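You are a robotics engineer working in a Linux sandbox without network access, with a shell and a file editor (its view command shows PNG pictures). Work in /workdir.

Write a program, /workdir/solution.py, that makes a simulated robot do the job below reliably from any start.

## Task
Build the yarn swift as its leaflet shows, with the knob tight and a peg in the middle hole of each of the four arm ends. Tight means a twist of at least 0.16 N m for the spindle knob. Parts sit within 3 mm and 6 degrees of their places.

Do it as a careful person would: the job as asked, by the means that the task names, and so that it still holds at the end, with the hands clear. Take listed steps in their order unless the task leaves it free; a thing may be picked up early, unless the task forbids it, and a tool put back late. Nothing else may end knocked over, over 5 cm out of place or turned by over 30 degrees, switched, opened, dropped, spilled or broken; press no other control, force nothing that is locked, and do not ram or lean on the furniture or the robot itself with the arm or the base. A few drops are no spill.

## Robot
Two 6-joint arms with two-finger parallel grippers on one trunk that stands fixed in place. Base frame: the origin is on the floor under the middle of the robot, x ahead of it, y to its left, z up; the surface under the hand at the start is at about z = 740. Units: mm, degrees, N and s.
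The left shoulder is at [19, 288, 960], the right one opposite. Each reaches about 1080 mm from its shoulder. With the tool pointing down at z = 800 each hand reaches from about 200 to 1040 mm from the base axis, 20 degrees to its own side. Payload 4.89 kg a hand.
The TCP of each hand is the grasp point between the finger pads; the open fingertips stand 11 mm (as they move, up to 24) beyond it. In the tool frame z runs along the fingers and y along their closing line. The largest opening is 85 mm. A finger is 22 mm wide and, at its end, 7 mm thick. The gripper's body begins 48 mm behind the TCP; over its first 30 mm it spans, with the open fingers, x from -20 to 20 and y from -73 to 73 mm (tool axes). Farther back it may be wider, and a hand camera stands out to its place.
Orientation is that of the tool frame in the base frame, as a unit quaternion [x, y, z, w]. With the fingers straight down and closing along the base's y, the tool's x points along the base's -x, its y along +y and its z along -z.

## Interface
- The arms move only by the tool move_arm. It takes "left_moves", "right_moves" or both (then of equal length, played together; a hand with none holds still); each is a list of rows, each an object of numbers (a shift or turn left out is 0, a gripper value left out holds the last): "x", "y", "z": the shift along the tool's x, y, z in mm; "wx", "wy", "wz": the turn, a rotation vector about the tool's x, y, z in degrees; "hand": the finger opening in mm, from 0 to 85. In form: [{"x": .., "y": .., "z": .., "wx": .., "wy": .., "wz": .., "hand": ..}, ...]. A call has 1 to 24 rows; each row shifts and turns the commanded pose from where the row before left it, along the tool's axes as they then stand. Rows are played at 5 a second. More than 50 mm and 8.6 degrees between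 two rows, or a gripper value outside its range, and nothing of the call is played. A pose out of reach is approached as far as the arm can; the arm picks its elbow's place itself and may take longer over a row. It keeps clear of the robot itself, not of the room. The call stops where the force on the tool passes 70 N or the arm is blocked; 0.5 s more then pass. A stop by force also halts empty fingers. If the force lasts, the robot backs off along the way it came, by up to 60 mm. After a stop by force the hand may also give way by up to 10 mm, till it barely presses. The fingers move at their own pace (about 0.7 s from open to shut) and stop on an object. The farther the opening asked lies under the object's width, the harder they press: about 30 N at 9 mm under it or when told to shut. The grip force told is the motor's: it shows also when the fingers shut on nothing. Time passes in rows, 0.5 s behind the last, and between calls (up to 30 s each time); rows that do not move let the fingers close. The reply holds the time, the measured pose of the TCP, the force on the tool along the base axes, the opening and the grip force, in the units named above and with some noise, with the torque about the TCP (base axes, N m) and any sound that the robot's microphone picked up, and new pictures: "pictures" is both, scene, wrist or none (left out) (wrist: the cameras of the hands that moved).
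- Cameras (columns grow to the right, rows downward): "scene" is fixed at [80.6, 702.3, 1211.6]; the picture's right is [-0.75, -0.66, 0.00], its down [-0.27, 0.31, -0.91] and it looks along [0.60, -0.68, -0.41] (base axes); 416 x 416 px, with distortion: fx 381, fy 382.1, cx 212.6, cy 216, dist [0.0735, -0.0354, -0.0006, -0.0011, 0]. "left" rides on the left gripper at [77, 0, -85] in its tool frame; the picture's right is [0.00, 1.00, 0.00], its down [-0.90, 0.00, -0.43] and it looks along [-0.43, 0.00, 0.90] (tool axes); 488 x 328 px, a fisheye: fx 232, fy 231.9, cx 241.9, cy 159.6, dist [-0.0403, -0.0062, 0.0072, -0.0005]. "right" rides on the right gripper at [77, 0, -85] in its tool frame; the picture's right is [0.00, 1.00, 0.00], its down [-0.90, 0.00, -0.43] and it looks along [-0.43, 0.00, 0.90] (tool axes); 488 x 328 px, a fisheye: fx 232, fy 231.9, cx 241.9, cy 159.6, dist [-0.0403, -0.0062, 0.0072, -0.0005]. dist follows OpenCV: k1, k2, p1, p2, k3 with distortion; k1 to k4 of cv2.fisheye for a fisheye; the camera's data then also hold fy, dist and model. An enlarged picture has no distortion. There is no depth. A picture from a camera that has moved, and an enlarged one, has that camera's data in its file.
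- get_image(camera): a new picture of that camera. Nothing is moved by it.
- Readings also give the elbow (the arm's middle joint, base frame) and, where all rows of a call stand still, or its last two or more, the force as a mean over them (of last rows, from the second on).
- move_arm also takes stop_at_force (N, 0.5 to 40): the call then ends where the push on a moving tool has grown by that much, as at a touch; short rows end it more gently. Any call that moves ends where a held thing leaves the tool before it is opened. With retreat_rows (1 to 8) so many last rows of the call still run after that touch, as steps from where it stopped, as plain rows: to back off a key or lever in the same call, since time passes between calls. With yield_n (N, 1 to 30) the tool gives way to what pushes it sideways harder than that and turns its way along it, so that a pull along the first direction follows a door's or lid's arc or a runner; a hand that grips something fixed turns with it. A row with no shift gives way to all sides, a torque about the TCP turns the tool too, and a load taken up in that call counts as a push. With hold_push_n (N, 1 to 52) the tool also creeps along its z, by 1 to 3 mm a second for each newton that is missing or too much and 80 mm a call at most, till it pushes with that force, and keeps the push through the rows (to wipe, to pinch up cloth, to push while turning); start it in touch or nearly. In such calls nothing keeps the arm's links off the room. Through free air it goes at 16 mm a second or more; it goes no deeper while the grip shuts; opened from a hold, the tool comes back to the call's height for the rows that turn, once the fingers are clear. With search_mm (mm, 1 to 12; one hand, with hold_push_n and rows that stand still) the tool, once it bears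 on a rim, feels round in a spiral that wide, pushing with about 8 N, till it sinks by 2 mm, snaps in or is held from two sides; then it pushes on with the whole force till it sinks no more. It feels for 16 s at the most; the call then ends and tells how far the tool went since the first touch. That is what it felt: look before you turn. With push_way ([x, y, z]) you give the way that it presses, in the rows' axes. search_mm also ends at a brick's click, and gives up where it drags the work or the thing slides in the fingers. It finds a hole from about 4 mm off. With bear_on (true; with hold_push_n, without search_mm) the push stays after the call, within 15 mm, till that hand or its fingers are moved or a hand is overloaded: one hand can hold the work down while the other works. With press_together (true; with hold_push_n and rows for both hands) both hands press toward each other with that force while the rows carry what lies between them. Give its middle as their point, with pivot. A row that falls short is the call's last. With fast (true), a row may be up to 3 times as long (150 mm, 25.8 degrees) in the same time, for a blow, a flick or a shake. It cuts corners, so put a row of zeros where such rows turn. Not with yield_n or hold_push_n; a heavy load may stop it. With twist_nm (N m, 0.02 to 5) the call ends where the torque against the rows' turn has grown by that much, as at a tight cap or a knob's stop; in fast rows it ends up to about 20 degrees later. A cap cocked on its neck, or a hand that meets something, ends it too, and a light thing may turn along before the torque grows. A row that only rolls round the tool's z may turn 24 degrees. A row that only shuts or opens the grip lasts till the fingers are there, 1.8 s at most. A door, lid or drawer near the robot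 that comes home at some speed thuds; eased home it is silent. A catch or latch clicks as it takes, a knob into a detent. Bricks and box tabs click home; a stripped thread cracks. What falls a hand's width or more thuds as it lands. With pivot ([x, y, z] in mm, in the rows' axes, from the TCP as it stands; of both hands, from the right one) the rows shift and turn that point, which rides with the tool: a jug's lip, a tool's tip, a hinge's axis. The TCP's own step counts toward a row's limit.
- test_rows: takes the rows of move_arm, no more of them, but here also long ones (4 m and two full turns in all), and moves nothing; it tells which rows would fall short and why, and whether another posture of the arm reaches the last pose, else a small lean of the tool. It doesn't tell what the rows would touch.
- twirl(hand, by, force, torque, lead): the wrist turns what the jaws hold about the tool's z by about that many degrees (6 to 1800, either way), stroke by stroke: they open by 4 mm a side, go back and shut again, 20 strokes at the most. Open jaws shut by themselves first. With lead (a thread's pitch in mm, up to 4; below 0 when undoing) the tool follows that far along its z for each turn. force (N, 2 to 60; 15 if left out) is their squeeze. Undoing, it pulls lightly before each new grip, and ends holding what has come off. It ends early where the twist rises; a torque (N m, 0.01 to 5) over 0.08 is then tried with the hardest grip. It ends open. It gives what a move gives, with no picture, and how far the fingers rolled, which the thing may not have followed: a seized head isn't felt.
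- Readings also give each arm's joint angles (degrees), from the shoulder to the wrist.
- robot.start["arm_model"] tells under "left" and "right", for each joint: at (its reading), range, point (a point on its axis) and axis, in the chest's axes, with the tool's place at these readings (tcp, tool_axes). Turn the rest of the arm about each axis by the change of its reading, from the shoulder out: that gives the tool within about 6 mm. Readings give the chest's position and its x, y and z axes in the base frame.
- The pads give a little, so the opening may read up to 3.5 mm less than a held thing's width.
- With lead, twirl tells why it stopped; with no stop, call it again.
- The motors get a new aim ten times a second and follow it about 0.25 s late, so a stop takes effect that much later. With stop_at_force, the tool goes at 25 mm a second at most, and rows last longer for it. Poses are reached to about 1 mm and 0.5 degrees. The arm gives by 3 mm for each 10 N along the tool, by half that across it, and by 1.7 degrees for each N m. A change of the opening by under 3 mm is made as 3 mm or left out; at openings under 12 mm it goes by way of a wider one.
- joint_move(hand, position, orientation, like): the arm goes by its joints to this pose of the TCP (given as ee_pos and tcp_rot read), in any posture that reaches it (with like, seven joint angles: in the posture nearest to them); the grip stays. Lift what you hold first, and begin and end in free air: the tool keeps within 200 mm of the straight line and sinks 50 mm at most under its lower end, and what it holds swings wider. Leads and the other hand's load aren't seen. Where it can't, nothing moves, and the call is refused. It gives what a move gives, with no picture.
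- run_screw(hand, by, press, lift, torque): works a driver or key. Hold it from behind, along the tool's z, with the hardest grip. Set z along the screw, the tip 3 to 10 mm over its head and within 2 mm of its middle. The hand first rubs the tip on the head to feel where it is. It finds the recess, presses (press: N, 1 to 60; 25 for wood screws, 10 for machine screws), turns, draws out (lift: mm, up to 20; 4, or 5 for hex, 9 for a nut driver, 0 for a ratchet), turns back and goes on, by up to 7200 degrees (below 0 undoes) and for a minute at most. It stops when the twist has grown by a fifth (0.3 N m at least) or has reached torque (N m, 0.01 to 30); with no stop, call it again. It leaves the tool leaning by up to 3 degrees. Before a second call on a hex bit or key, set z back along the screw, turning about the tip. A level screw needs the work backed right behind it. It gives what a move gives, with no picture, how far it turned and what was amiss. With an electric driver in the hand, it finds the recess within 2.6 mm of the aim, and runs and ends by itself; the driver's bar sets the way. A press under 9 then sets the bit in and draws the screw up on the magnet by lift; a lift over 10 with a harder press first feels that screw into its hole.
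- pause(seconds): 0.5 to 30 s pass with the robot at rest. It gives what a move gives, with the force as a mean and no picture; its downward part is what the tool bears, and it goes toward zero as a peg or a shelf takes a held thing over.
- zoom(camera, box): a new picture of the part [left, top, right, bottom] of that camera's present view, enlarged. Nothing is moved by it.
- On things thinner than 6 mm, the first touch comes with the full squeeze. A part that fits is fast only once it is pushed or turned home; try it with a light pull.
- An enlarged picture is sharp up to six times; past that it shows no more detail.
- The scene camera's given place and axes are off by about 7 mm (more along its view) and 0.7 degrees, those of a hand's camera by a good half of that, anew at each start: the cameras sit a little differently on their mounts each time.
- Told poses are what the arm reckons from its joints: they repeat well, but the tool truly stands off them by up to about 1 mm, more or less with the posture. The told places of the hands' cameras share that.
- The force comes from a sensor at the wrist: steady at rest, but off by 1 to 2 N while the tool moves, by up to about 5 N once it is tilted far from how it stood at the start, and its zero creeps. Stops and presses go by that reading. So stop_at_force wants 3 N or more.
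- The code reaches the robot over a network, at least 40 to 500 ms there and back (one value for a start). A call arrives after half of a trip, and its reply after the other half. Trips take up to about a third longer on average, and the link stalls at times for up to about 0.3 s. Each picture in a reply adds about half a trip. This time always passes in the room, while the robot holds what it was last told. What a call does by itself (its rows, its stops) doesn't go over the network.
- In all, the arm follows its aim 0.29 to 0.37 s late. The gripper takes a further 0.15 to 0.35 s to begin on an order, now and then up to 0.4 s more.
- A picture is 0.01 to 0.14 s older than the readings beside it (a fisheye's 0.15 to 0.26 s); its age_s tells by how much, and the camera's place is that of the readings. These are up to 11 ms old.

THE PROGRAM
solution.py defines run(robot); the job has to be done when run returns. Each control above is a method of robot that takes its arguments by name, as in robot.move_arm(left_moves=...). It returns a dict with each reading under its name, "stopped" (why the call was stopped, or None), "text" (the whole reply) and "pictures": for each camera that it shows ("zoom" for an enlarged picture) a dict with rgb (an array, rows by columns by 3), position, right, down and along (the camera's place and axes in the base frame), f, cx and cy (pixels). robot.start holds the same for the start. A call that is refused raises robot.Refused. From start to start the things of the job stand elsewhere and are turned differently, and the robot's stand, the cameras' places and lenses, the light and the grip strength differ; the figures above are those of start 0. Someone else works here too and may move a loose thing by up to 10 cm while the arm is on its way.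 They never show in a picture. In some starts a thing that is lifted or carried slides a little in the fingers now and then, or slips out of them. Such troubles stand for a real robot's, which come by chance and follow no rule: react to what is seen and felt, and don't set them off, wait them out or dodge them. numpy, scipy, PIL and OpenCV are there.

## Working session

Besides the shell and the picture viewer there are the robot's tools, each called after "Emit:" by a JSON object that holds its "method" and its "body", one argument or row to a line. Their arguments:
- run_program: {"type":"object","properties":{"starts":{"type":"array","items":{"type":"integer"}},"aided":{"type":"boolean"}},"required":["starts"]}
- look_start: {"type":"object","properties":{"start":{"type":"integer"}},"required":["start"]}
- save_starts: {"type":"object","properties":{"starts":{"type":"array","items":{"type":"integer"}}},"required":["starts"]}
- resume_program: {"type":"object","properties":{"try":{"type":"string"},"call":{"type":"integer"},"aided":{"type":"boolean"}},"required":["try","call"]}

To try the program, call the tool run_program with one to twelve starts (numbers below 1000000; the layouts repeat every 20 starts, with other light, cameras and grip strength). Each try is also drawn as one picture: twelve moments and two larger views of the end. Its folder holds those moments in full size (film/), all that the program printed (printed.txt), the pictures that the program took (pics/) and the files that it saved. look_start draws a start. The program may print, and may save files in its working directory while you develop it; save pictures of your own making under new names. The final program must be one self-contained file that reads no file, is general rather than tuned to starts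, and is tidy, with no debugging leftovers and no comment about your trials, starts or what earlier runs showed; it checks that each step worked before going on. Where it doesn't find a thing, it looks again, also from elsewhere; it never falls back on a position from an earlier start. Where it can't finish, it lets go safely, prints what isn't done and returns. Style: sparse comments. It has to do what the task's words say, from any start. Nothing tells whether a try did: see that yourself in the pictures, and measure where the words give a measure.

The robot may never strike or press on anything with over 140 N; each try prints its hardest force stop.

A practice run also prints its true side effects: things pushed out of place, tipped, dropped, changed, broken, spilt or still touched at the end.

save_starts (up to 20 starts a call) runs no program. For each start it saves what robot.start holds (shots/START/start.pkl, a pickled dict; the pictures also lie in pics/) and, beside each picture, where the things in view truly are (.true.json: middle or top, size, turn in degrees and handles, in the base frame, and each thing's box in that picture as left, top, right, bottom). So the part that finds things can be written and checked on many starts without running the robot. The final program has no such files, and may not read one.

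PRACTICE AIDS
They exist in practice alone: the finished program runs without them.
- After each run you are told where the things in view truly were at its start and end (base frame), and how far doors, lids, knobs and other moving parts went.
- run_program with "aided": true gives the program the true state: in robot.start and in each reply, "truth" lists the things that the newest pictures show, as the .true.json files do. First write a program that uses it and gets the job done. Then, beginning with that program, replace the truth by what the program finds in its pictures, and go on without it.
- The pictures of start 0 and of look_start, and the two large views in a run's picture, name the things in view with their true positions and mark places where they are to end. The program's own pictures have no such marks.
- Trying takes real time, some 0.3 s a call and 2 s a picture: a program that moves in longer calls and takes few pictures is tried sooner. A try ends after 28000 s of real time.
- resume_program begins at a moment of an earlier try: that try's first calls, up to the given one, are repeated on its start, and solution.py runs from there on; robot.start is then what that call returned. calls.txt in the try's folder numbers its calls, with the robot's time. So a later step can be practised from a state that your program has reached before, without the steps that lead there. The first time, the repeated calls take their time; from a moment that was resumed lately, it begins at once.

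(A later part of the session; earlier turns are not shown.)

Emit:
{"method": "run_program", "body": {
  "starts": [150,151,152,153,154,155,156,157,158,159]
}}

```text
start 150: the program ran to its end; ended at 710 s after 484 calls; force stops 0; side effects: none; picture: runs/059_start150/film.png
truly, at the start (base frame, mm): spindle foot middle [715.0, -30.0, 790.0], turned -94.0 degrees; cross foot middle [711.0, 299.0, 760.0], turned -104.0 degrees; bearing collar middle [573.0, 268.0, 766.0], turned 87.0 degrees; pale swift arm middle [519.0, 190.0, 759.0], turned -89.0 degrees; dark swift arm middle [590.0, -193.0, 759.0], turned -89.0 degrees; swift peg middle [686.0, -271.0, 810.0], turned -89.0 degrees; swift peg middle [688.0, -331.0, 810.0], turned -89.0 degrees; swift peg middle [746.0, -269.0, 810.0], turned -89.0 degrees; swift peg middle [748.0, -329.0, 810.0], turned -89.0 degrees; spindle knob middle [669.0, -196.0, 764.0], turned -89.0 degrees; swift board middle [659.0, 3.0, 753.0], turned -89.0 degrees; swift leaflet middle [969.0, 131.0, 873.0], turned -89.0 degrees
truly, at the end (base frame, mm): spindle foot middle [644.0, 99.0, 790.0], turned -68.0 degrees; cross foot middle [644.0, 99.0, 760.0], turned -158.0 degrees; bearing collar middle [644.0, 99.0, 784.0], turned 45.0 degrees; pale swift arm middle [644.0, 99.0, 807.0], turned 113.0 degrees; dark swift arm middle [644.0, 99.0, 807.0], turned 23.0 degrees; swift peg middle [588.0, 231.0, 859.0], turned 173.0 degrees; swift peg middle [776.0, 154.0, 859.0], turned 157.0 degrees; swift peg middle [513.0, 44.0, 859.0], turned -53.0 degrees; swift peg middle [699.0, -33.0, 859.0], turned 157.0 degrees; spindle knob middle [644.0, 99.0, 830.0], turned -63.0 degrees
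The swift is built.

start 151: the program ran to its end; ended at 769 s after 502 calls; force stops 0; side effects: none; picture: runs/059_start151/film.png
truly, at the start (base frame, mm): spindle foot middle [802.0, 38.0, 790.0], turned 70.0 degrees; cross foot middle [760.0, 346.0, 760.0], turned -104.0 degrees; bearing collar middle [660.0, 318.0, 766.0], turned -74.0 degrees; pale swift arm middle [575.0, 250.0, 759.0], turned -90.0 degrees; dark swift arm middle [636.0, -135.0, 759.0], turned -90.0 degrees; swift peg middle [730.0, -215.0, 810.0], turned -90.0 degrees; swift peg middle [730.0, -275.0, 810.0], turned -90.0 degrees; swift peg middle [790.0, -215.0, 810.0], turned -90.0 degrees; swift peg middle [790.0, -275.0, 810.0], turned -90.0 degrees; spindle knob middle [718.0, -162.0, 764.0], turned 136.0 degrees; swift board middle [710.0, 60.0, 753.0], turned -90.0 degrees
truly, at the end (base frame, mm): spindle foot middle [692.0, 38.0, 790.0], turned 24.0 degrees; cross foot middle [692.0, 38.0, 760.0], turned 114.0 degrees; bearing collar middle [692.0, 38.0, 784.0], turned -89.0 degrees; pale swift arm middle [692.0, 38.0, 807.0], turned 23.0 degrees; dark swift arm middle [692.0, 38.0, 807.0], turned 113.0 degrees; swift peg middle [823.0, 94.0, 859.0], turned 68.0 degrees; swift peg middle [747.0, -94.0, 859.0], turned 158.0 degrees; swift peg middle [560.0, -18.0, 859.0], turned -67.0 degrees; swift peg middle [636.0, 169.0, 859.0], turned 68.0 degrees; spindle knob middle [692.0, 38.0, 830.0], turned 150.0 degrees
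The swift is built.

start 152: the program ran to its end; ended at 739 s after 506 calls; force stops 0; side effects: none; picture: runs/059_start152/film.png
truly, at the start (base frame, mm): spindle foot middle [798.0, 50.0, 790.0], turned -45.0 degrees; cross foot middle [801.0, 348.0, 760.0], turned -75.0 degrees; bearing collar middle [707.0, 336.0, 766.0], turned -59.0 degrees; pale swift arm middle [613.0, 240.0, 759.0], turned -90.0 degrees; dark swift arm middle [675.0, -145.0, 759.0], turned -90.0 degrees; swift peg middle [769.0, -225.0, 810.0], turned -90.0 degrees; swift peg middle [769.0, -285.0, 810.0], turned -90.0 degrees; swift peg middle [829.0, -225.0, 810.0], turned -90.0 degrees; swift peg middle [829.0, -285.0, 810.0], turned -90.0 degrees; spindle knob middle [724.0, -97.0, 764.0], turned -166.0 degrees; swift board middle [748.0, 50.0, 753.0], turned -90.0 degrees
truly, at the end (base frame, mm): spindle foot middle [718.0, 65.0, 790.0], turned -53.0 degrees; cross foot middle [717.0, 65.0, 760.0], turned -143.0 degrees; bearing collar middle [718.0, 65.0, 784.0], turned -63.0 degrees; pale swift arm middle [718.0, 65.0, 807.0], turned 127.0 degrees; dark swift arm middle [718.0, 65.0, 807.0], turned -143.0 degrees; swift peg middle [832.0, 150.0, 859.0], turned 82.0 degrees; swift peg middle [803.0, -49.0, 859.0], turned 81.0 degrees; swift peg middle [604.0, -20.0, 859.0], turned -68.0 degrees; swift peg middle [632.0, 179.0, 859.0], turned 81.0 degrees; spindle knob middle [718.0, 65.0, 830.0], turned -139.0 degrees
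Mishap: the collar is not where it should be
The swift is built.

start 153: the program ran to its end; ended at 740 s after 493 calls; force stops 0; side effects: none; picture: runs/059_start153/film.png
truly, at the start (base frame, mm): spindle foot middle [716.0, 84.0, 790.0], turned -98.0 degrees; cross foot middle [642.0, 215.0, 760.0], turned -91.0 degrees; bearing collar middle [585.0, 277.0, 766.0], turned -85.0 degrees; pale swift arm middle [470.0, 154.0, 759.0], turned -91.0 degrees; dark swift arm middle [523.0, -232.0, 759.0], turned -91.0 degrees; swift peg middle [616.0, -314.0, 810.0], turned -91.0 degrees; swift peg middle [615.0, -374.0, 810.0], turned -91.0 degrees; swift peg middle [676.0, -315.0, 810.0], turned -91.0 degrees; swift peg middle [675.0, -375.0, 810.0], turned -91.0 degrees; spindle knob middle [587.0, -218.0, 764.0], turned 13.0 degrees; swift board middle [602.0, -39.0, 753.0], turned -91.0 degrees; swift leaflet middle [916.0, 130.0, 873.0], turned -89.0 degrees
truly, at the end (base frame, mm): spindle foot middle [584.0, -33.0, 790.0], turned -57.0 degrees; cross foot middle [583.0, -33.0, 760.0], turned 33.0 degrees; bearing collar middle [584.0, -33.0, 784.0], turned -114.0 degrees; pale swift arm middle [584.0, -33.0, 807.0], turned -57.0 degrees; dark swift arm middle [584.0, -33.0, 807.0], turned -147.0 degrees; swift peg middle [463.0, -111.0, 859.0], turned -57.0 degrees; swift peg middle [704.0, 45.0, 859.0], turned -11.0 degrees; swift peg middle [506.0, 88.0, 859.0], turned 5.0 degrees; swift peg middle [662.0, -153.0, 859.0], turned -102.0 degrees; spindle knob middle [584.0, -33.0, 830.0], turned 40.0 degrees
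The swift is built.

start 154: the program ran to its end; ended at 838 s after 517 calls; force stops 0; side effects: none; picture: runs/059_start154/film.png
truly, at the start (base frame, mm): spindle foot middle [911.0, 19.0, 790.0], turned -86.0 degrees; cross foot middle [843.0, 315.0, 760.0], turned 80.0 degrees; bearing collar middle [740.0, 322.0, 766.0], turned -89.0 degrees; pale swift arm middle [629.0, 295.0, 759.0], turned -89.0 degrees; dark swift arm middle [695.0, -90.0, 759.0], turned -89.0 degrees; swift peg middle [790.0, -168.0, 810.0], turned -89.0 degrees; swift peg middle [790.0, -228.0, 810.0], turned -89.0 degrees; swift peg middle [850.0, -168.0, 810.0], turned -89.0 degrees; swift peg middle [850.0, -228.0, 810.0], turned -89.0 degrees; spindle knob middle [774.0, -94.0, 764.0], turned -89.0 degrees; swift board middle [766.0, 106.0, 753.0], turned -89.0 degrees
truly, at the end (base frame, mm): spindle foot middle [735.0, 64.0, 790.0], turned -61.0 degrees; cross foot middle [735.0, 64.0, 760.0], turned 29.0 degrees; bearing collar middle [735.0, 64.0, 784.0], turned -160.0 degrees; pale swift arm middle [735.0, 64.0, 807.0], turned 120.0 degrees; dark swift arm middle [735.0, 64.0, 807.0], turned -150.0 degrees; swift peg middle [859.0, 134.0, 859.0], turned 75.0 degrees; swift peg middle [664.0, 188.0, 859.0], turned 60.0 degrees; swift peg middle [611.0, -7.0, 859.0], turned -75.0 degrees; swift peg middle [805.0, -61.0, 859.0], turned 166.0 degrees; spindle knob middle [735.0, 64.0, 830.0], turned -81.0 degrees
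The swift is built.

start 155: the program ran to its end; ended at 876 s after 511 calls; force stops 0; side effects: none; picture: runs/059_start155/film.png
truly, at the start (base frame, mm): spindle foot middle [755.0, 170.0, 790.0], turned -43.0 degrees; cross foot middle [731.0, 424.0, 760.0], turned -88.0 degrees; bearing collar middle [652.0, 366.0, 766.0], turned 103.0 degrees; pale swift arm middle [564.0, 353.0, 759.0], turned -88.0 degrees; dark swift arm middle [638.0, -29.0, 759.0], turned -88.0 degrees; swift peg middle [735.0, -106.0, 810.0], turned -88.0 degrees; swift peg middle [737.0, -166.0, 810.0], turned -88.0 degrees; swift peg middle [795.0, -104.0, 810.0], turned -88.0 degrees; swift peg middle [797.0, -164.0, 810.0], turned -88.0 degrees; spindle knob middle [717.0, -32.0, 764.0], turned -88.0 degrees; swift board middle [705.0, 168.0, 753.0], turned -88.0 degrees
truly, at the end (base frame, mm): spindle foot middle [675.0, 124.0, 790.0], turned -36.0 degrees; cross foot middle [675.0, 124.0, 760.0], turned -126.0 degrees; bearing collar middle [676.0, 124.0, 784.0], turned 115.0 degrees; pale swift arm middle [675.0, 124.0, 807.0], turned 144.0 degrees; dark swift arm middle [676.0, 124.0, 807.0], turned -126.0 degrees; swift peg middle [760.0, 239.0, 859.0], turned 98.0 degrees; swift peg middle [790.0, 38.0, 859.0], turned 94.0 degrees; swift peg middle [591.0, 8.0, 859.0], turned -66.0 degrees; swift peg middle [560.0, 209.0, 859.0], turned 98.0 degrees; spindle knob middle [675.0, 124.0, 830.0], turned -42.0 degrees
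Mishap: the feet is not where it should be
The swift is built.

start 156: the program ran to its end; ended at 794 s after 539 calls; force stops 0; side effects: none; picture: runs/059_start156/film.png
truly, at the start (base frame, mm): spindle foot middle [703.0, 18.0, 790.0], turned -70.0 degrees; cross foot middle [656.0, 354.0, 760.0], turned -93.0 degrees; bearing collar middle [779.0, 295.0, 766.0], turned -140.0 degrees; pale swift arm middle [521.0, 234.0, 759.0], turned -89.0 degrees; dark swift arm middle [588.0, -150.0, 759.0], turned -89.0 degrees; swift peg middle [683.0, -229.0, 810.0], turned -89.0 degrees; swift peg middle [684.0, -289.0, 810.0], turned -89.0 degrees; swift peg middle [743.0, -228.0, 810.0], turned -89.0 degrees; swift peg middle [744.0, -288.0, 810.0], turned -89.0 degrees; spindle knob middle [664.0, -173.0, 764.0], turned -74.0 degrees; swift board middle [659.0, 46.0, 753.0], turned -89.0 degrees; yellow baby jumper middle [972.0, -209.0, 769.0], its own corners (two of the hem, then the upper outer ends) [[931.0, -138.0, 746.0], [1038.0, -320.0, 749.0], [1023.0, -180.0, 748.0], [1015.0, -181.0, 745.0]], the middle of its top edge [1009.0, -152.0, 759.0], 21% lying open
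truly, at the end (base frame, mm): spindle foot middle [642.0, 133.0, 790.0], turned -149.0 degrees; cross foot middle [641.0, 133.0, 760.0], turned -59.0 degrees; bearing collar middle [642.0, 133.0, 784.0], turned 77.0 degrees; pale swift arm middle [642.0, 133.0, 807.0], turned 31.0 degrees; dark swift arm middle [642.0, 133.0, 807.0], turned 121.0 degrees; swift peg middle [568.0, 256.0, 859.0], turned 62.0 degrees; swift peg middle [765.0, 206.0, 859.0], turned 166.0 degrees; swift peg middle [519.0, 59.0, 859.0], turned -59.0 degrees; swift peg middle [714.0, 10.0, 859.0], turned 166.0 degrees; spindle knob middle [642.0, 133.0, 830.0], turned 132.0 degrees
Mishap: the knob has slid too far in the fingers
Mishap: something is in the way of the knob
The swift is built.

start 157: the program ran to its end; ended at 785 s after 550 calls; force stops 0; side effects: none; picture: runs/059_start157/film.png
truly, at the start (base frame, mm): spindle foot middle [774.0, -12.0, 790.0], turned 101.0 degrees; cross foot middle [770.0, 269.0, 760.0], turned 110.0 degrees; bearing collar middle [634.0, 315.0, 766.0], turned -177.0 degrees; pale swift arm middle [514.0, 198.0, 759.0], turned -90.0 degrees; dark swift arm middle [578.0, -186.0, 759.0], turned -90.0 degrees; swift peg middle [672.0, -266.0, 810.0], turned -90.0 degrees; swift peg middle [673.0, -326.0, 810.0], turned -90.0 degrees; swift peg middle [732.0, -265.0, 810.0], turned -90.0 degrees; swift peg middle [733.0, -325.0, 810.0], turned -90.0 degrees; spindle knob middle [657.0, -191.0, 764.0], turned -90.0 degrees; swift board middle [650.0, 9.0, 753.0], turned -90.0 degrees
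truly, at the end (base frame, mm): spindle foot middle [634.0, 128.0, 790.0], turned 145.0 degrees; cross foot middle [634.0, 128.0, 760.0], turned -125.0 degrees; bearing collar middle [634.0, 128.0, 784.0], turned -178.0 degrees; pale swift arm middle [635.0, 128.0, 807.0], turned 144.0 degrees; dark swift arm middle [635.0, 128.0, 807.0], turned -126.0 degrees; swift peg middle [719.0, 243.0, 859.0], turned 99.0 degrees; swift peg middle [749.0, 43.0, 859.0], turned 98.0 degrees; swift peg middle [550.0, 13.0, 859.0], turned -51.0 degrees; swift peg middle [519.0, 212.0, 859.0], turned 98.0 degrees; spindle knob middle [634.0, 128.0, 830.0], turned -45.0 degrees
Mishap: the cross foot is not where it should be
Mishap: the cross foot slipped out of the fingers
The swift is built.

start 158: the program ran to its end; ended at 872 s after 527 calls; force stops 0; side effects: none; picture: runs/059_start158/film.png
truly, at the start (base frame, mm): spindle foot middle [724.0, 83.0, 790.0], turned -120.0 degrees; cross foot middle [690.0, 365.0, 760.0], turned -91.0 degrees; bearing collar middle [758.0, 366.0, 766.0], turned 41.0 degrees; pale swift arm middle [518.0, 304.0, 759.0], turned -91.0 degrees; dark swift arm middle [570.0, -82.0, 759.0], turned -91.0 degrees; swift peg middle [663.0, -164.0, 810.0], turned -91.0 degrees; swift peg middle [661.0, -224.0, 810.0], turned -91.0 degrees; swift peg middle [723.0, -166.0, 810.0], turned -91.0 degrees; swift peg middle [721.0, -226.0, 810.0], turned -91.0 degrees; spindle knob middle [661.0, -106.0, 764.0], turned -81.0 degrees; swift board middle [649.0, 111.0, 753.0], turned -91.0 degrees
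truly, at the end (base frame, mm): spindle foot middle [638.0, 114.0, 790.0], turned -57.0 degrees; cross foot middle [638.0, 114.0, 760.0], turned -147.0 degrees; bearing collar middle [638.0, 114.0, 784.0], turned 11.0 degrees; pale swift arm middle [638.0, 113.0, 807.0], turned -55.0 degrees; dark swift arm middle [638.0, 113.0, 807.0], turned -145.0 degrees; swift peg middle [521.0, 31.0, 859.0], turned -100.0 degrees; swift peg middle [721.0, -4.0, 859.0], turned -115.0 degrees; swift peg middle [756.0, 196.0, 859.0], turned -57.0 degrees; swift peg middle [557.0, 230.0, 859.0], turned -9.0 degrees; spindle knob middle [638.0, 114.0, 830.0], turned -68.0 degrees
Mishap: the collar slipped out of the fingers
The swift is built.

start 159: the program ran to its end; ended at 834 s after 506 calls; force stops 0; side effects: none; picture: runs/059_start159/film.png
truly, at the start (base frame, mm): spindle foot middle [670.0, 169.0, 790.0], turned -100.0 degrees; cross foot middle [618.0, 389.0, 760.0], turned -19.0 degrees; bearing collar middle [507.0, 261.0, 766.0], turned 25.0 degrees; pale swift arm middle [440.0, 78.0, 759.0], turned -88.0 degrees; dark swift arm middle [531.0, -152.0, 759.0], turned -88.0 degrees; swift peg middle [627.0, -229.0, 810.0], turned -88.0 degrees; swift peg middle [629.0, -289.0, 810.0], turned -88.0 degrees; swift peg middle [687.0, -227.0, 810.0], turned -88.0 degrees; swift peg middle [689.0, -287.0, 810.0], turned -88.0 degrees; spindle knob middle [590.0, -154.0, 764.0], turned -54.0 degrees; swift board middle [599.0, 46.0, 753.0], turned -88.0 degrees; yellow baby jumper middle [922.0, -209.0, 769.0], its own corners (two of the hem, then the upper outer ends) [[881.0, -138.0, 746.0], [988.0, -319.0, 749.0], [973.0,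 -179.0, 748.0], [965.0, -181.0, 745.0]], the middle of its top edge [959.0, -152.0, 759.0], 21% lying open; finishing basket middle [925.0, -225.0, 780.0], turned -90.0 degrees; swift leaflet middle [909.0, 198.0, 873.0], turned -93.0 degrees
truly, at the end (base frame, mm): spindle foot middle [564.0, 184.0, 790.0], turned -137.0 degrees; cross foot middle [564.0, 184.0, 760.0], turned -47.0 degrees; bearing collar middle [564.0, 184.0, 784.0], turned 18.0 degrees; pale swift arm middle [564.0, 184.0, 807.0], turned -137.0 degrees; dark swift arm middle [564.0, 184.0, 807.0], turned 133.0 degrees; swift peg middle [668.0, 282.0, 859.0], turned 88.0 degrees; swift peg middle [466.0, 289.0, 859.0], turned 89.0 degrees; swift peg middle [459.0, 87.0, 859.0], turned -46.0 degrees; swift peg middle [660.0, 79.0, 859.0], turned 178.0 degrees; spindle knob middle [564.0, 184.0, 830.0], turned -22.0 degrees
The swift is built.
```

```bash
cd /workdir; cmp solution.py dev/final_059.py && echo "solution.py is final_059"; ls runs | tail -3
```

```text
solution.py is final_059
059_start157
059_start158
059_start159
```

Emit:
{"method": "run_program", "body": {
  "starts": [160,161,162,163,164,165,166,167,168,169]
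}}

```text
start 160: the program ran to its end; ended at 854 s after 518 calls; force stops 0; side effects: none; picture: runs/060_start160/film.png
truly, at the start (base frame, mm): spindle foot middle [786.0, 3.0, 790.0], turned 80.0 degrees; cross foot middle [677.0, 274.0, 760.0], turned 92.0 degrees; bearing collar middle [597.0, 314.0, 766.0], turned 39.0 degrees; pale swift arm middle [526.0, 248.0, 759.0], turned -89.0 degrees; dark swift arm middle [595.0, -135.0, 759.0], turned -89.0 degrees; swift peg middle [691.0, -213.0, 810.0], turned -89.0 degrees; swift peg middle [692.0, -273.0, 810.0], turned -89.0 degrees; swift peg middle [751.0, -212.0, 810.0], turned -89.0 degrees; swift peg middle [752.0, -272.0, 810.0], turned -89.0 degrees; spindle knob middle [667.0, -95.0, 764.0], turned -16.0 degrees; swift board middle [665.0, 61.0, 753.0], turned -89.0 degrees; swift leaflet middle [981.0, 194.0, 873.0], turned -89.0 degrees; yellow baby jumper middle [972.0, -209.0, 769.0], its own corners (two of the hem, then the upper outer ends) [[931.0, -138.0, 746.0], [1038.0, -319.0, 749.0], [1023.0, -179.0, 748.0], [1015.0, -181.0, 745.0]], the middle of its top edge [1009.0, -152.0, 759.0], 21% lying open; finishing basket middle [975.0, -225.0, 780.0], turned -90.0 degrees
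truly, at the end (base frame, mm): spindle foot middle [651.0, 50.0, 790.0], turned 125.0 degrees; cross foot middle [651.0, 50.0, 760.0], turned 35.0 degrees; bearing collar middle [651.0, 50.0, 784.0], turned 6.0 degrees; pale swift arm middle [652.0, 50.0, 807.0], turned 125.0 degrees; dark swift arm middle [651.0, 50.0, 807.0], turned 35.0 degrees; swift peg middle [769.0, 132.0, 859.0], turned 79.0 degrees; swift peg middle [570.0, 168.0, 859.0], turned 80.0 degrees; swift peg middle [535.0, -31.0, 859.0], turned -70.0 degrees; swift peg middle [732.0, -67.0, 859.0], turned 170.0 degrees; spindle knob middle [651.0, 50.0, 830.0], turned -21.0 degrees
The swift is built.

start 161: the program ran to its end; ended at 693 s after 509 calls; force stops 0; side effects: none; picture: runs/060_start161/film.png
truly, at the start (base frame, mm): spindle foot middle [887.0, -127.0, 790.0], turned 89.0 degrees; cross foot middle [851.0, 211.0, 760.0], turned -86.0 degrees; bearing collar middle [732.0, 283.0, 766.0], turned -125.0 degrees; pale swift arm middle [625.0, 200.0, 759.0], turned -90.0 degrees; dark swift arm middle [683.0, -185.0, 759.0], turned -90.0 degrees; swift peg middle [776.0, -266.0, 810.0], turned -90.0 degrees; swift peg middle [776.0, -326.0, 810.0], turned -90.0 degrees; swift peg middle [836.0, -267.0, 810.0], turned -90.0 degrees; swift peg middle [836.0, -327.0, 810.0], turned -90.0 degrees; spindle knob middle [748.0, -137.0, 764.0], turned 74.0 degrees; swift board middle [759.0, 9.0, 753.0], turned -90.0 degrees
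truly, at the end (base frame, mm): spindle foot middle [726.0, 48.0, 790.0], turned 124.0 degrees; cross foot middle [726.0, 48.0, 760.0], turned -146.0 degrees; bearing collar middle [726.0, 49.0, 784.0], turned -103.0 degrees; pale swift arm middle [726.0, 48.0, 807.0], turned 123.0 degrees; dark swift arm middle [726.0, 48.0, 807.0], turned 33.0 degrees; swift peg middle [846.0, 126.0, 859.0], turned 78.0 degrees; swift peg middle [648.0, 168.0, 859.0], turned 78.0 degrees; swift peg middle [607.0, -30.0, 859.0], turned -72.0 degrees; swift peg middle [804.0, -71.0, 859.0], turned 78.0 degrees; spindle knob middle [726.0, 48.0, 830.0], turned 100.0 degrees
Mishap: the collar is not where it should be
The swift is built.

start 162: the program ran to its end; ended at 926 s after 592 calls; force stops 0; side effects: none; picture: runs/060_start162/film.png
truly, at the start (base frame, mm): spindle foot middle [802.0, -34.0, 790.0], turned 86.0 degrees; cross foot middle [655.0, 480.0, 760.0], turned -118.0 degrees; bearing collar middle [778.0, 370.0, 766.0], turned -100.0 degrees; pale swift arm middle [521.0, 350.0, 759.0], turned -91.0 degrees; dark swift arm middle [577.0, -36.0, 759.0], turned -91.0 degrees; swift peg middle [670.0, -117.0, 810.0], turned -91.0 degrees; swift peg middle [670.0, -177.0, 810.0], turned -91.0 degrees; swift peg middle [730.0, -118.0, 810.0], turned -91.0 degrees; swift peg middle [729.0, -178.0, 810.0], turned -91.0 degrees; spindle knob middle [632.0, 23.0, 764.0], turned -90.0 degrees; swift board middle [654.0, 158.0, 753.0], turned -91.0 degrees
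truly, at the end (base frame, mm): spindle foot middle [620.0, 134.0, 790.0], turned 24.0 degrees; cross foot middle [620.0, 134.0, 760.0], turned 114.0 degrees; bearing collar middle [620.0, 134.0, 784.0], turned -160.0 degrees; pale swift arm middle [620.0, 133.0, 807.0], turned -155.0 degrees; dark swift arm middle [620.0, 134.0, 807.0], turned -65.0 degrees; swift peg middle [490.0, 75.0, 859.0], turned -110.0 degrees; swift peg middle [680.0, 3.0, 859.0], turned -126.0 degrees; swift peg middle [750.0, 192.0, 859.0], turned -21.0 degrees; swift peg middle [561.0, 263.0, 859.0], turned -21.0 degrees; spindle knob middle [620.0, 134.0, 830.0], turned -75.0 degrees
Mishap: the cross foot slipped out of the fingers
Mishap: the feet is not where it should be
The swift is built.

start 163: the program ran to its end; ended at 358 s after 314 calls; force stops 0; side effects: none; picture: runs/060_start163/film.png
truly, at the start (base frame, mm): spindle foot middle [747.0, -21.0, 790.0], turned 65.0 degrees; cross foot middle [747.0, 302.0, 760.0], turned 86.0 degrees; bearing collar middle [609.0, 251.0, 766.0], turned -84.0 degrees; pale swift arm middle [513.0, 192.0, 759.0], turned -90.0 degrees; dark swift arm middle [562.0, -2.0, 759.0], turned -91.0 degrees; swift peg middle [668.0, -273.0, 810.0], turned -90.0 degrees; swift peg middle [668.0, -333.0, 810.0], turned -90.0 degrees; swift peg middle [728.0, -273.0, 810.0], turned -90.0 degrees; swift peg middle [728.0, -333.0, 810.0], turned -90.0 degrees; spindle knob middle [639.0, -147.0, 764.0], turned 119.0 degrees; swift board middle [648.0, 2.0, 753.0], turned -90.0 degrees; swift leaflet middle [968.0, 153.0, 873.0], turned -90.0 degrees; yellow baby jumper middle [972.0, -259.0, 769.0], its own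 corners (two of the hem, then the upper outer ends) [[931.0, -188.0, 746.0], [1038.0, -369.0, 749.0], [1023.0, -229.0, 748.0], [1015.0, -231.0, 745.0]], the middle of its top edge [1009.0, -202.0, 759.0], 21% lying open; finishing basket middle [975.0, -275.0, 780.0], turned -90.0 degrees
truly, at the end (base frame, mm): spindle foot middle [578.0, -159.0, 790.0], turned 89.0 degrees; cross foot middle [747.0, 302.0, 760.0], turned 86.0 degrees; bearing collar middle [609.0, 251.0, 766.0], turned -84.0 degrees; pale swift arm middle [513.0, 192.0, 759.0], turned -90.0 degrees; dark swift arm middle [500.0, -224.0, 759.0], turned -90.0 degrees; swift peg middle [668.0, -273.0, 810.0], turned -90.0 degrees; swift peg middle [668.0, -333.0, 810.0], turned -90.0 degrees; swift peg middle [728.0, -273.0, 810.0], turned -90.0 degrees; swift peg middle [728.0, -333.0, 810.0], turned -90.0 degrees; spindle knob middle [639.0, -147.0, 764.0], turned 119.0 degrees
Mishap: the spindle foot has slid too far in the fingers
Mishap: not found: stand, peg
Mishap: not found: stand, peg
Mishap: not found: peg
Mishap: not found: stand, peg
Mishap: not found: stand, peg
Mishap: not found: stand, peg
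Not done: the spindle foot is not fitted; the cross foot is not fitted; the collar is not fitted; the pale arm is not fitted; the dark arm is not fitted; the knob is not fitted; the knob is not tight; 4 of the arm ends have no peg

start 164: the program ran to its end; ended at 853 s after 519 calls; force stops 0; side effects: none; picture: runs/060_start164/film.png
truly, at the start (base frame, mm): spindle foot middle [883.0, 69.0, 790.0], turned -77.0 degrees; cross foot middle [791.0, 358.0, 760.0], turned -93.0 degrees; bearing collar middle [894.0, 313.0, 766.0], turned -43.0 degrees; pale swift arm middle [634.0, 254.0, 759.0], turned -91.0 degrees; dark swift arm middle [691.0, -132.0, 759.0], turned -91.0 degrees; swift peg middle [784.0, -213.0, 810.0], turned -91.0 degrees; swift peg middle [783.0, -273.0, 810.0], turned -91.0 degrees; swift peg middle [844.0, -214.0, 810.0], turned -91.0 degrees; swift peg middle [843.0, -274.0, 810.0], turned -91.0 degrees; spindle knob middle [748.0, -118.0, 764.0], turned 88.0 degrees
truly, at the end (base frame, mm): spindle foot middle [740.0, 25.0, 790.0], turned -53.0 degrees; cross foot middle [740.0, 25.0, 760.0], turned -143.0 degrees; bearing collar middle [740.0, 25.0, 784.0], turned -57.0 degrees; pale swift arm middle [740.0, 25.0, 807.0], turned 126.0 degrees; dark swift arm middle [740.0, 25.0, 807.0], turned -144.0 degrees; swift peg middle [856.0, 109.0, 859.0], turned 81.0 degrees; swift peg middle [824.0, -91.0, 859.0], turned 66.0 degrees; swift peg middle [625.0, -59.0, 859.0], turned -69.0 degrees; swift peg middle [656.0, 140.0, 859.0], turned 82.0 degrees; spindle knob middle [740.0, 25.0, 830.0], turned 105.0 degrees
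Mishap: the dark arm slipped out of the fingers
The swift is built.

start 165: the program ran to its end; ended at 749 s after 510 calls; force stops 0; side effects: none; picture: runs/060_start165/film.png
truly, at the start (base frame, mm): spindle foot middle [670.0, 237.0, 790.0], turned 5.0 degrees; cross foot middle [645.0, 415.0, 760.0], turned -90.0 degrees; bearing collar middle [583.0, 481.0, 766.0], turned 72.0 degrees; pale swift arm middle [475.0, 350.0, 759.0], turned -90.0 degrees; dark swift arm middle [536.0, -35.0, 759.0], turned -90.0 degrees; swift peg middle [630.0, -115.0, 810.0], turned -90.0 degrees; swift peg middle [630.0, -175.0, 810.0], turned -90.0 degrees; swift peg middle [690.0, -115.0, 810.0], turned -90.0 degrees; swift peg middle [690.0, -175.0, 810.0], turned -90.0 degrees; spindle knob middle [590.0, -33.0, 764.0], turned -35.0 degrees; swift board middle [610.0, 160.0, 753.0], turned -90.0 degrees; yellow baby jumper middle [922.0, -109.0, 769.0], its own corners (two of the hem, then the upper outer ends) [[881.0, -38.0, 746.0], [988.0, -220.0, 749.0], [973.0, -80.0, 748.0], [965.0, -81.0, 745.0]], the middle of its top edge [959.0, -52.0, 759.0], 21% lying open; finishing basket middle [925.0, -125.0, 780.0], turned -90.0 degrees; swift leaflet middle [925.0, 264.0, 873.0], turned -92.0 degrees
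truly, at the end (base frame, mm): spindle foot middle [590.0, 120.0, 790.0], turned -59.0 degrees; cross foot middle [590.0, 120.0, 760.0], turned 31.0 degrees; bearing collar middle [590.0, 120.0, 784.0], turned 20.0 degrees; pale swift arm middle [589.0, 119.0, 807.0], turned -59.0 degrees; dark swift arm middle [589.0, 119.0, 807.0], turned -149.0 degrees; swift peg middle [468.0, 45.0, 859.0], turned -104.0 degrees; swift peg middle [712.0, 194.0, 858.0], turned -59.0 degrees; swift peg middle [662.0, -5.0, 859.0], turned -88.0 degrees; swift peg middle [517.0, 242.0, 859.0], turned -16.0 degrees; spindle knob middle [590.0, 120.0, 830.0], turned -25.0 degrees
The swift is built.

start 166: the program ran to its end; ended at 434 s after 395 calls; force stops 0; side effects: none; picture: runs/060_start166/film.png
truly, at the start (base frame, mm): spindle foot middle [721.0, 81.0, 790.0], turned -130.0 degrees; cross foot middle [699.0, 395.0, 760.0], turned -154.0 degrees; bearing collar middle [712.0, 261.0, 766.0], turned -55.0 degrees; pale swift arm middle [525.0, 250.0, 759.0], turned -90.0 degrees; dark swift arm middle [586.0, -135.0, 759.0], turned -90.0 degrees; swift peg middle [680.0, -215.0, 810.0], turned -90.0 degrees; swift peg middle [680.0, -275.0, 810.0], turned -90.0 degrees; swift peg middle [740.0, -215.0, 810.0], turned -90.0 degrees; swift peg middle [740.0, -275.0, 810.0], turned -90.0 degrees; spindle knob middle [636.0, -125.0, 764.0], turned -98.0 degrees; swift board middle [660.0, 60.0, 753.0], turned -90.0 degrees
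truly, at the end (base frame, mm): spindle foot middle [719.0, 93.0, 790.0], turned -50.0 degrees; cross foot middle [647.0, 317.0, 760.0], turned -120.0 degrees; bearing collar middle [712.0, 261.0, 766.0], turned -55.0 degrees; pale swift arm middle [525.0, 250.0, 759.0], turned -90.0 degrees; dark swift arm middle [516.0, -168.0, 759.0], turned -89.0 degrees; swift peg middle [680.0, -215.0, 810.0], turned -90.0 degrees; swift peg middle [680.0, -275.0, 810.0], turned -90.0 degrees; swift peg middle [740.0, -215.0, 810.0], turned -90.0 degrees; swift peg middle [740.0, -275.0, 810.0], turned -90.0 degrees; spindle knob middle [636.0, -125.0, 764.0], turned -98.0 degrees
Mishap: the spindle foot is not where it should be
Mishap: not found: collar
Mishap: not found: collar
Mishap: not found: collar
Mishap: not found: collar
Mishap: not found: collar
Not done: the cross foot is not fitted; the collar is not fitted; the pale arm is not fitted; the dark arm is not fitted; the knob is not fitted; the knob is not tight; 4 of the arm ends have no peg

start 167: the program ran to its end; ended at 769 s after 543 calls; force stops 0; side effects: none; picture: runs/060_start167/film.png
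truly, at the start (base frame, mm): spindle foot middle [867.0, 166.0, 790.0], turned 94.0 degrees; cross foot middle [770.0, 414.0, 760.0], turned 94.0 degrees; bearing collar middle [708.0, 436.0, 766.0], turned -170.0 degrees; pale swift arm middle [615.0, 295.0, 759.0], turned -88.0 degrees; dark swift arm middle [687.0, -88.0, 759.0], turned -88.0 degrees; swift peg middle [783.0, -165.0, 810.0], turned -88.0 degrees; swift peg middle [785.0, -225.0, 810.0], turned -88.0 degrees; swift peg middle [843.0, -164.0, 810.0], turned -88.0 degrees; swift peg middle [845.0, -224.0, 810.0], turned -88.0 degrees; spindle knob middle [768.0, -67.0, 764.0], turned 115.0 degrees; swift board middle [756.0, 109.0, 753.0], turned -88.0 degrees
truly, at the end (base frame, mm): spindle foot middle [726.0, 69.0, 790.0], turned 20.0 degrees; cross foot middle [726.0, 69.0, 760.0], turned 110.0 degrees; bearing collar middle [726.0, 69.0, 784.0], turned 159.0 degrees; pale swift arm middle [726.0, 69.0, 807.0], turned 20.0 degrees; dark swift arm middle [726.0, 69.0, 807.0], turned 110.0 degrees; swift peg middle [678.0, 204.0, 859.0], turned 65.0 degrees; swift peg middle [861.0, 117.0, 859.0], turned 154.0 degrees; swift peg middle [592.0, 21.0, 859.0], turned -115.0 degrees; swift peg middle [774.0, -66.0, 858.0], turned -130.0 degrees; spindle knob middle [726.0, 69.0, 830.0], turned 125.0 degrees
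Mishap: the spindle foot has slid too far in the fingers
Mishap: the feet is not where it should be
The swift is built.

start 168: the program ran to its end; ended at 825 s after 485 calls; force stops 0; side effects: none; picture: runs/060_start168/film.png
truly, at the start (base frame, mm): spindle foot middle [826.0, 63.0, 790.0], turned 122.0 degrees; cross foot middle [823.0, 410.0, 760.0], turned -56.0 degrees; bearing collar middle [686.0, 377.0, 766.0], turned -31.0 degrees; pale swift arm middle [619.0, 295.0, 759.0], turned -89.0 degrees; dark swift arm middle [688.0, -89.0, 759.0], turned -89.0 degrees; swift peg middle [784.0, -166.0, 810.0], turned -89.0 degrees; swift peg middle [786.0, -226.0, 810.0], turned -89.0 degrees; swift peg middle [844.0, -165.0, 810.0], turned -89.0 degrees; swift peg middle [846.0, -225.0, 810.0], turned -89.0 degrees; spindle knob middle [768.0, -92.0, 764.0], turned -89.0 degrees; swift board middle [758.0, 108.0, 753.0], turned -89.0 degrees
truly, at the end (base frame, mm): spindle foot middle [730.0, 68.0, 790.0], turned 145.0 degrees; cross foot middle [729.0, 68.0, 760.0], turned 55.0 degrees; bearing collar middle [730.0, 68.0, 784.0], turned -47.0 degrees; pale swift arm middle [730.0, 68.0, 807.0], turned 146.0 degrees; dark swift arm middle [730.0, 68.0, 807.0], turned -124.0 degrees; swift peg middle [809.0, 187.0, 859.0], turned 101.0 degrees; swift peg middle [849.0, -13.0, 859.0], turned 85.0 degrees; swift peg middle [651.0, -51.0, 859.0], turned -79.0 degrees; swift peg middle [611.0, 148.0, 859.0], turned -95.0 degrees; spindle knob middle [730.0, 68.0, 830.0], turned -42.0 degrees
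The swift is built.

start 169: the program ran to its end; ended at 861 s after 512 calls; force stops 0; side effects: none; picture: runs/060_start169/film.png
truly, at the start (base frame, mm): spindle foot middle [905.0, 171.0, 790.0], turned -83.0 degrees; cross foot middle [794.0, 412.0, 760.0], turned 12.0 degrees; bearing collar middle [798.0, 307.0, 766.0], turned -149.0 degrees; pale swift arm middle [632.0, 303.0, 759.0], turned -90.0 degrees; dark swift arm middle [690.0, -83.0, 759.0], turned -90.0 degrees; swift peg middle [784.0, -164.0, 810.0], turned -90.0 degrees; swift peg middle [783.0, -224.0, 810.0], turned -90.0 degrees; swift peg middle [844.0, -164.0, 810.0], turned -90.0 degrees; swift peg middle [843.0, -224.0, 810.0], turned -90.0 degrees; spindle knob middle [765.0, -56.0, 764.0], turned 142.0 degrees; swift board middle [766.0, 112.0, 753.0], turned -90.0 degrees
truly, at the end (base frame, mm): spindle foot middle [733.0, 68.0, 790.0], turned -60.0 degrees; cross foot middle [733.0, 68.0, 760.0], turned 30.0 degrees; bearing collar middle [733.0, 68.0, 784.0], turned 159.0 degrees; pale swift arm middle [733.0, 68.0, 807.0], turned 120.0 degrees; dark swift arm middle [733.0, 68.0, 807.0], turned -150.0 degrees; swift peg middle [857.0, 139.0, 859.0], turned 75.0 degrees; swift peg middle [662.0, 191.0, 859.0], turned 44.0 degrees; swift peg middle [610.0, -3.0, 859.0], turned -75.0 degrees; swift peg middle [804.0, -56.0, 859.0], turned 165.0 degrees; spindle knob middle [733.0, 68.0, 830.0], turned 148.0 degrees
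The swift is built.
```

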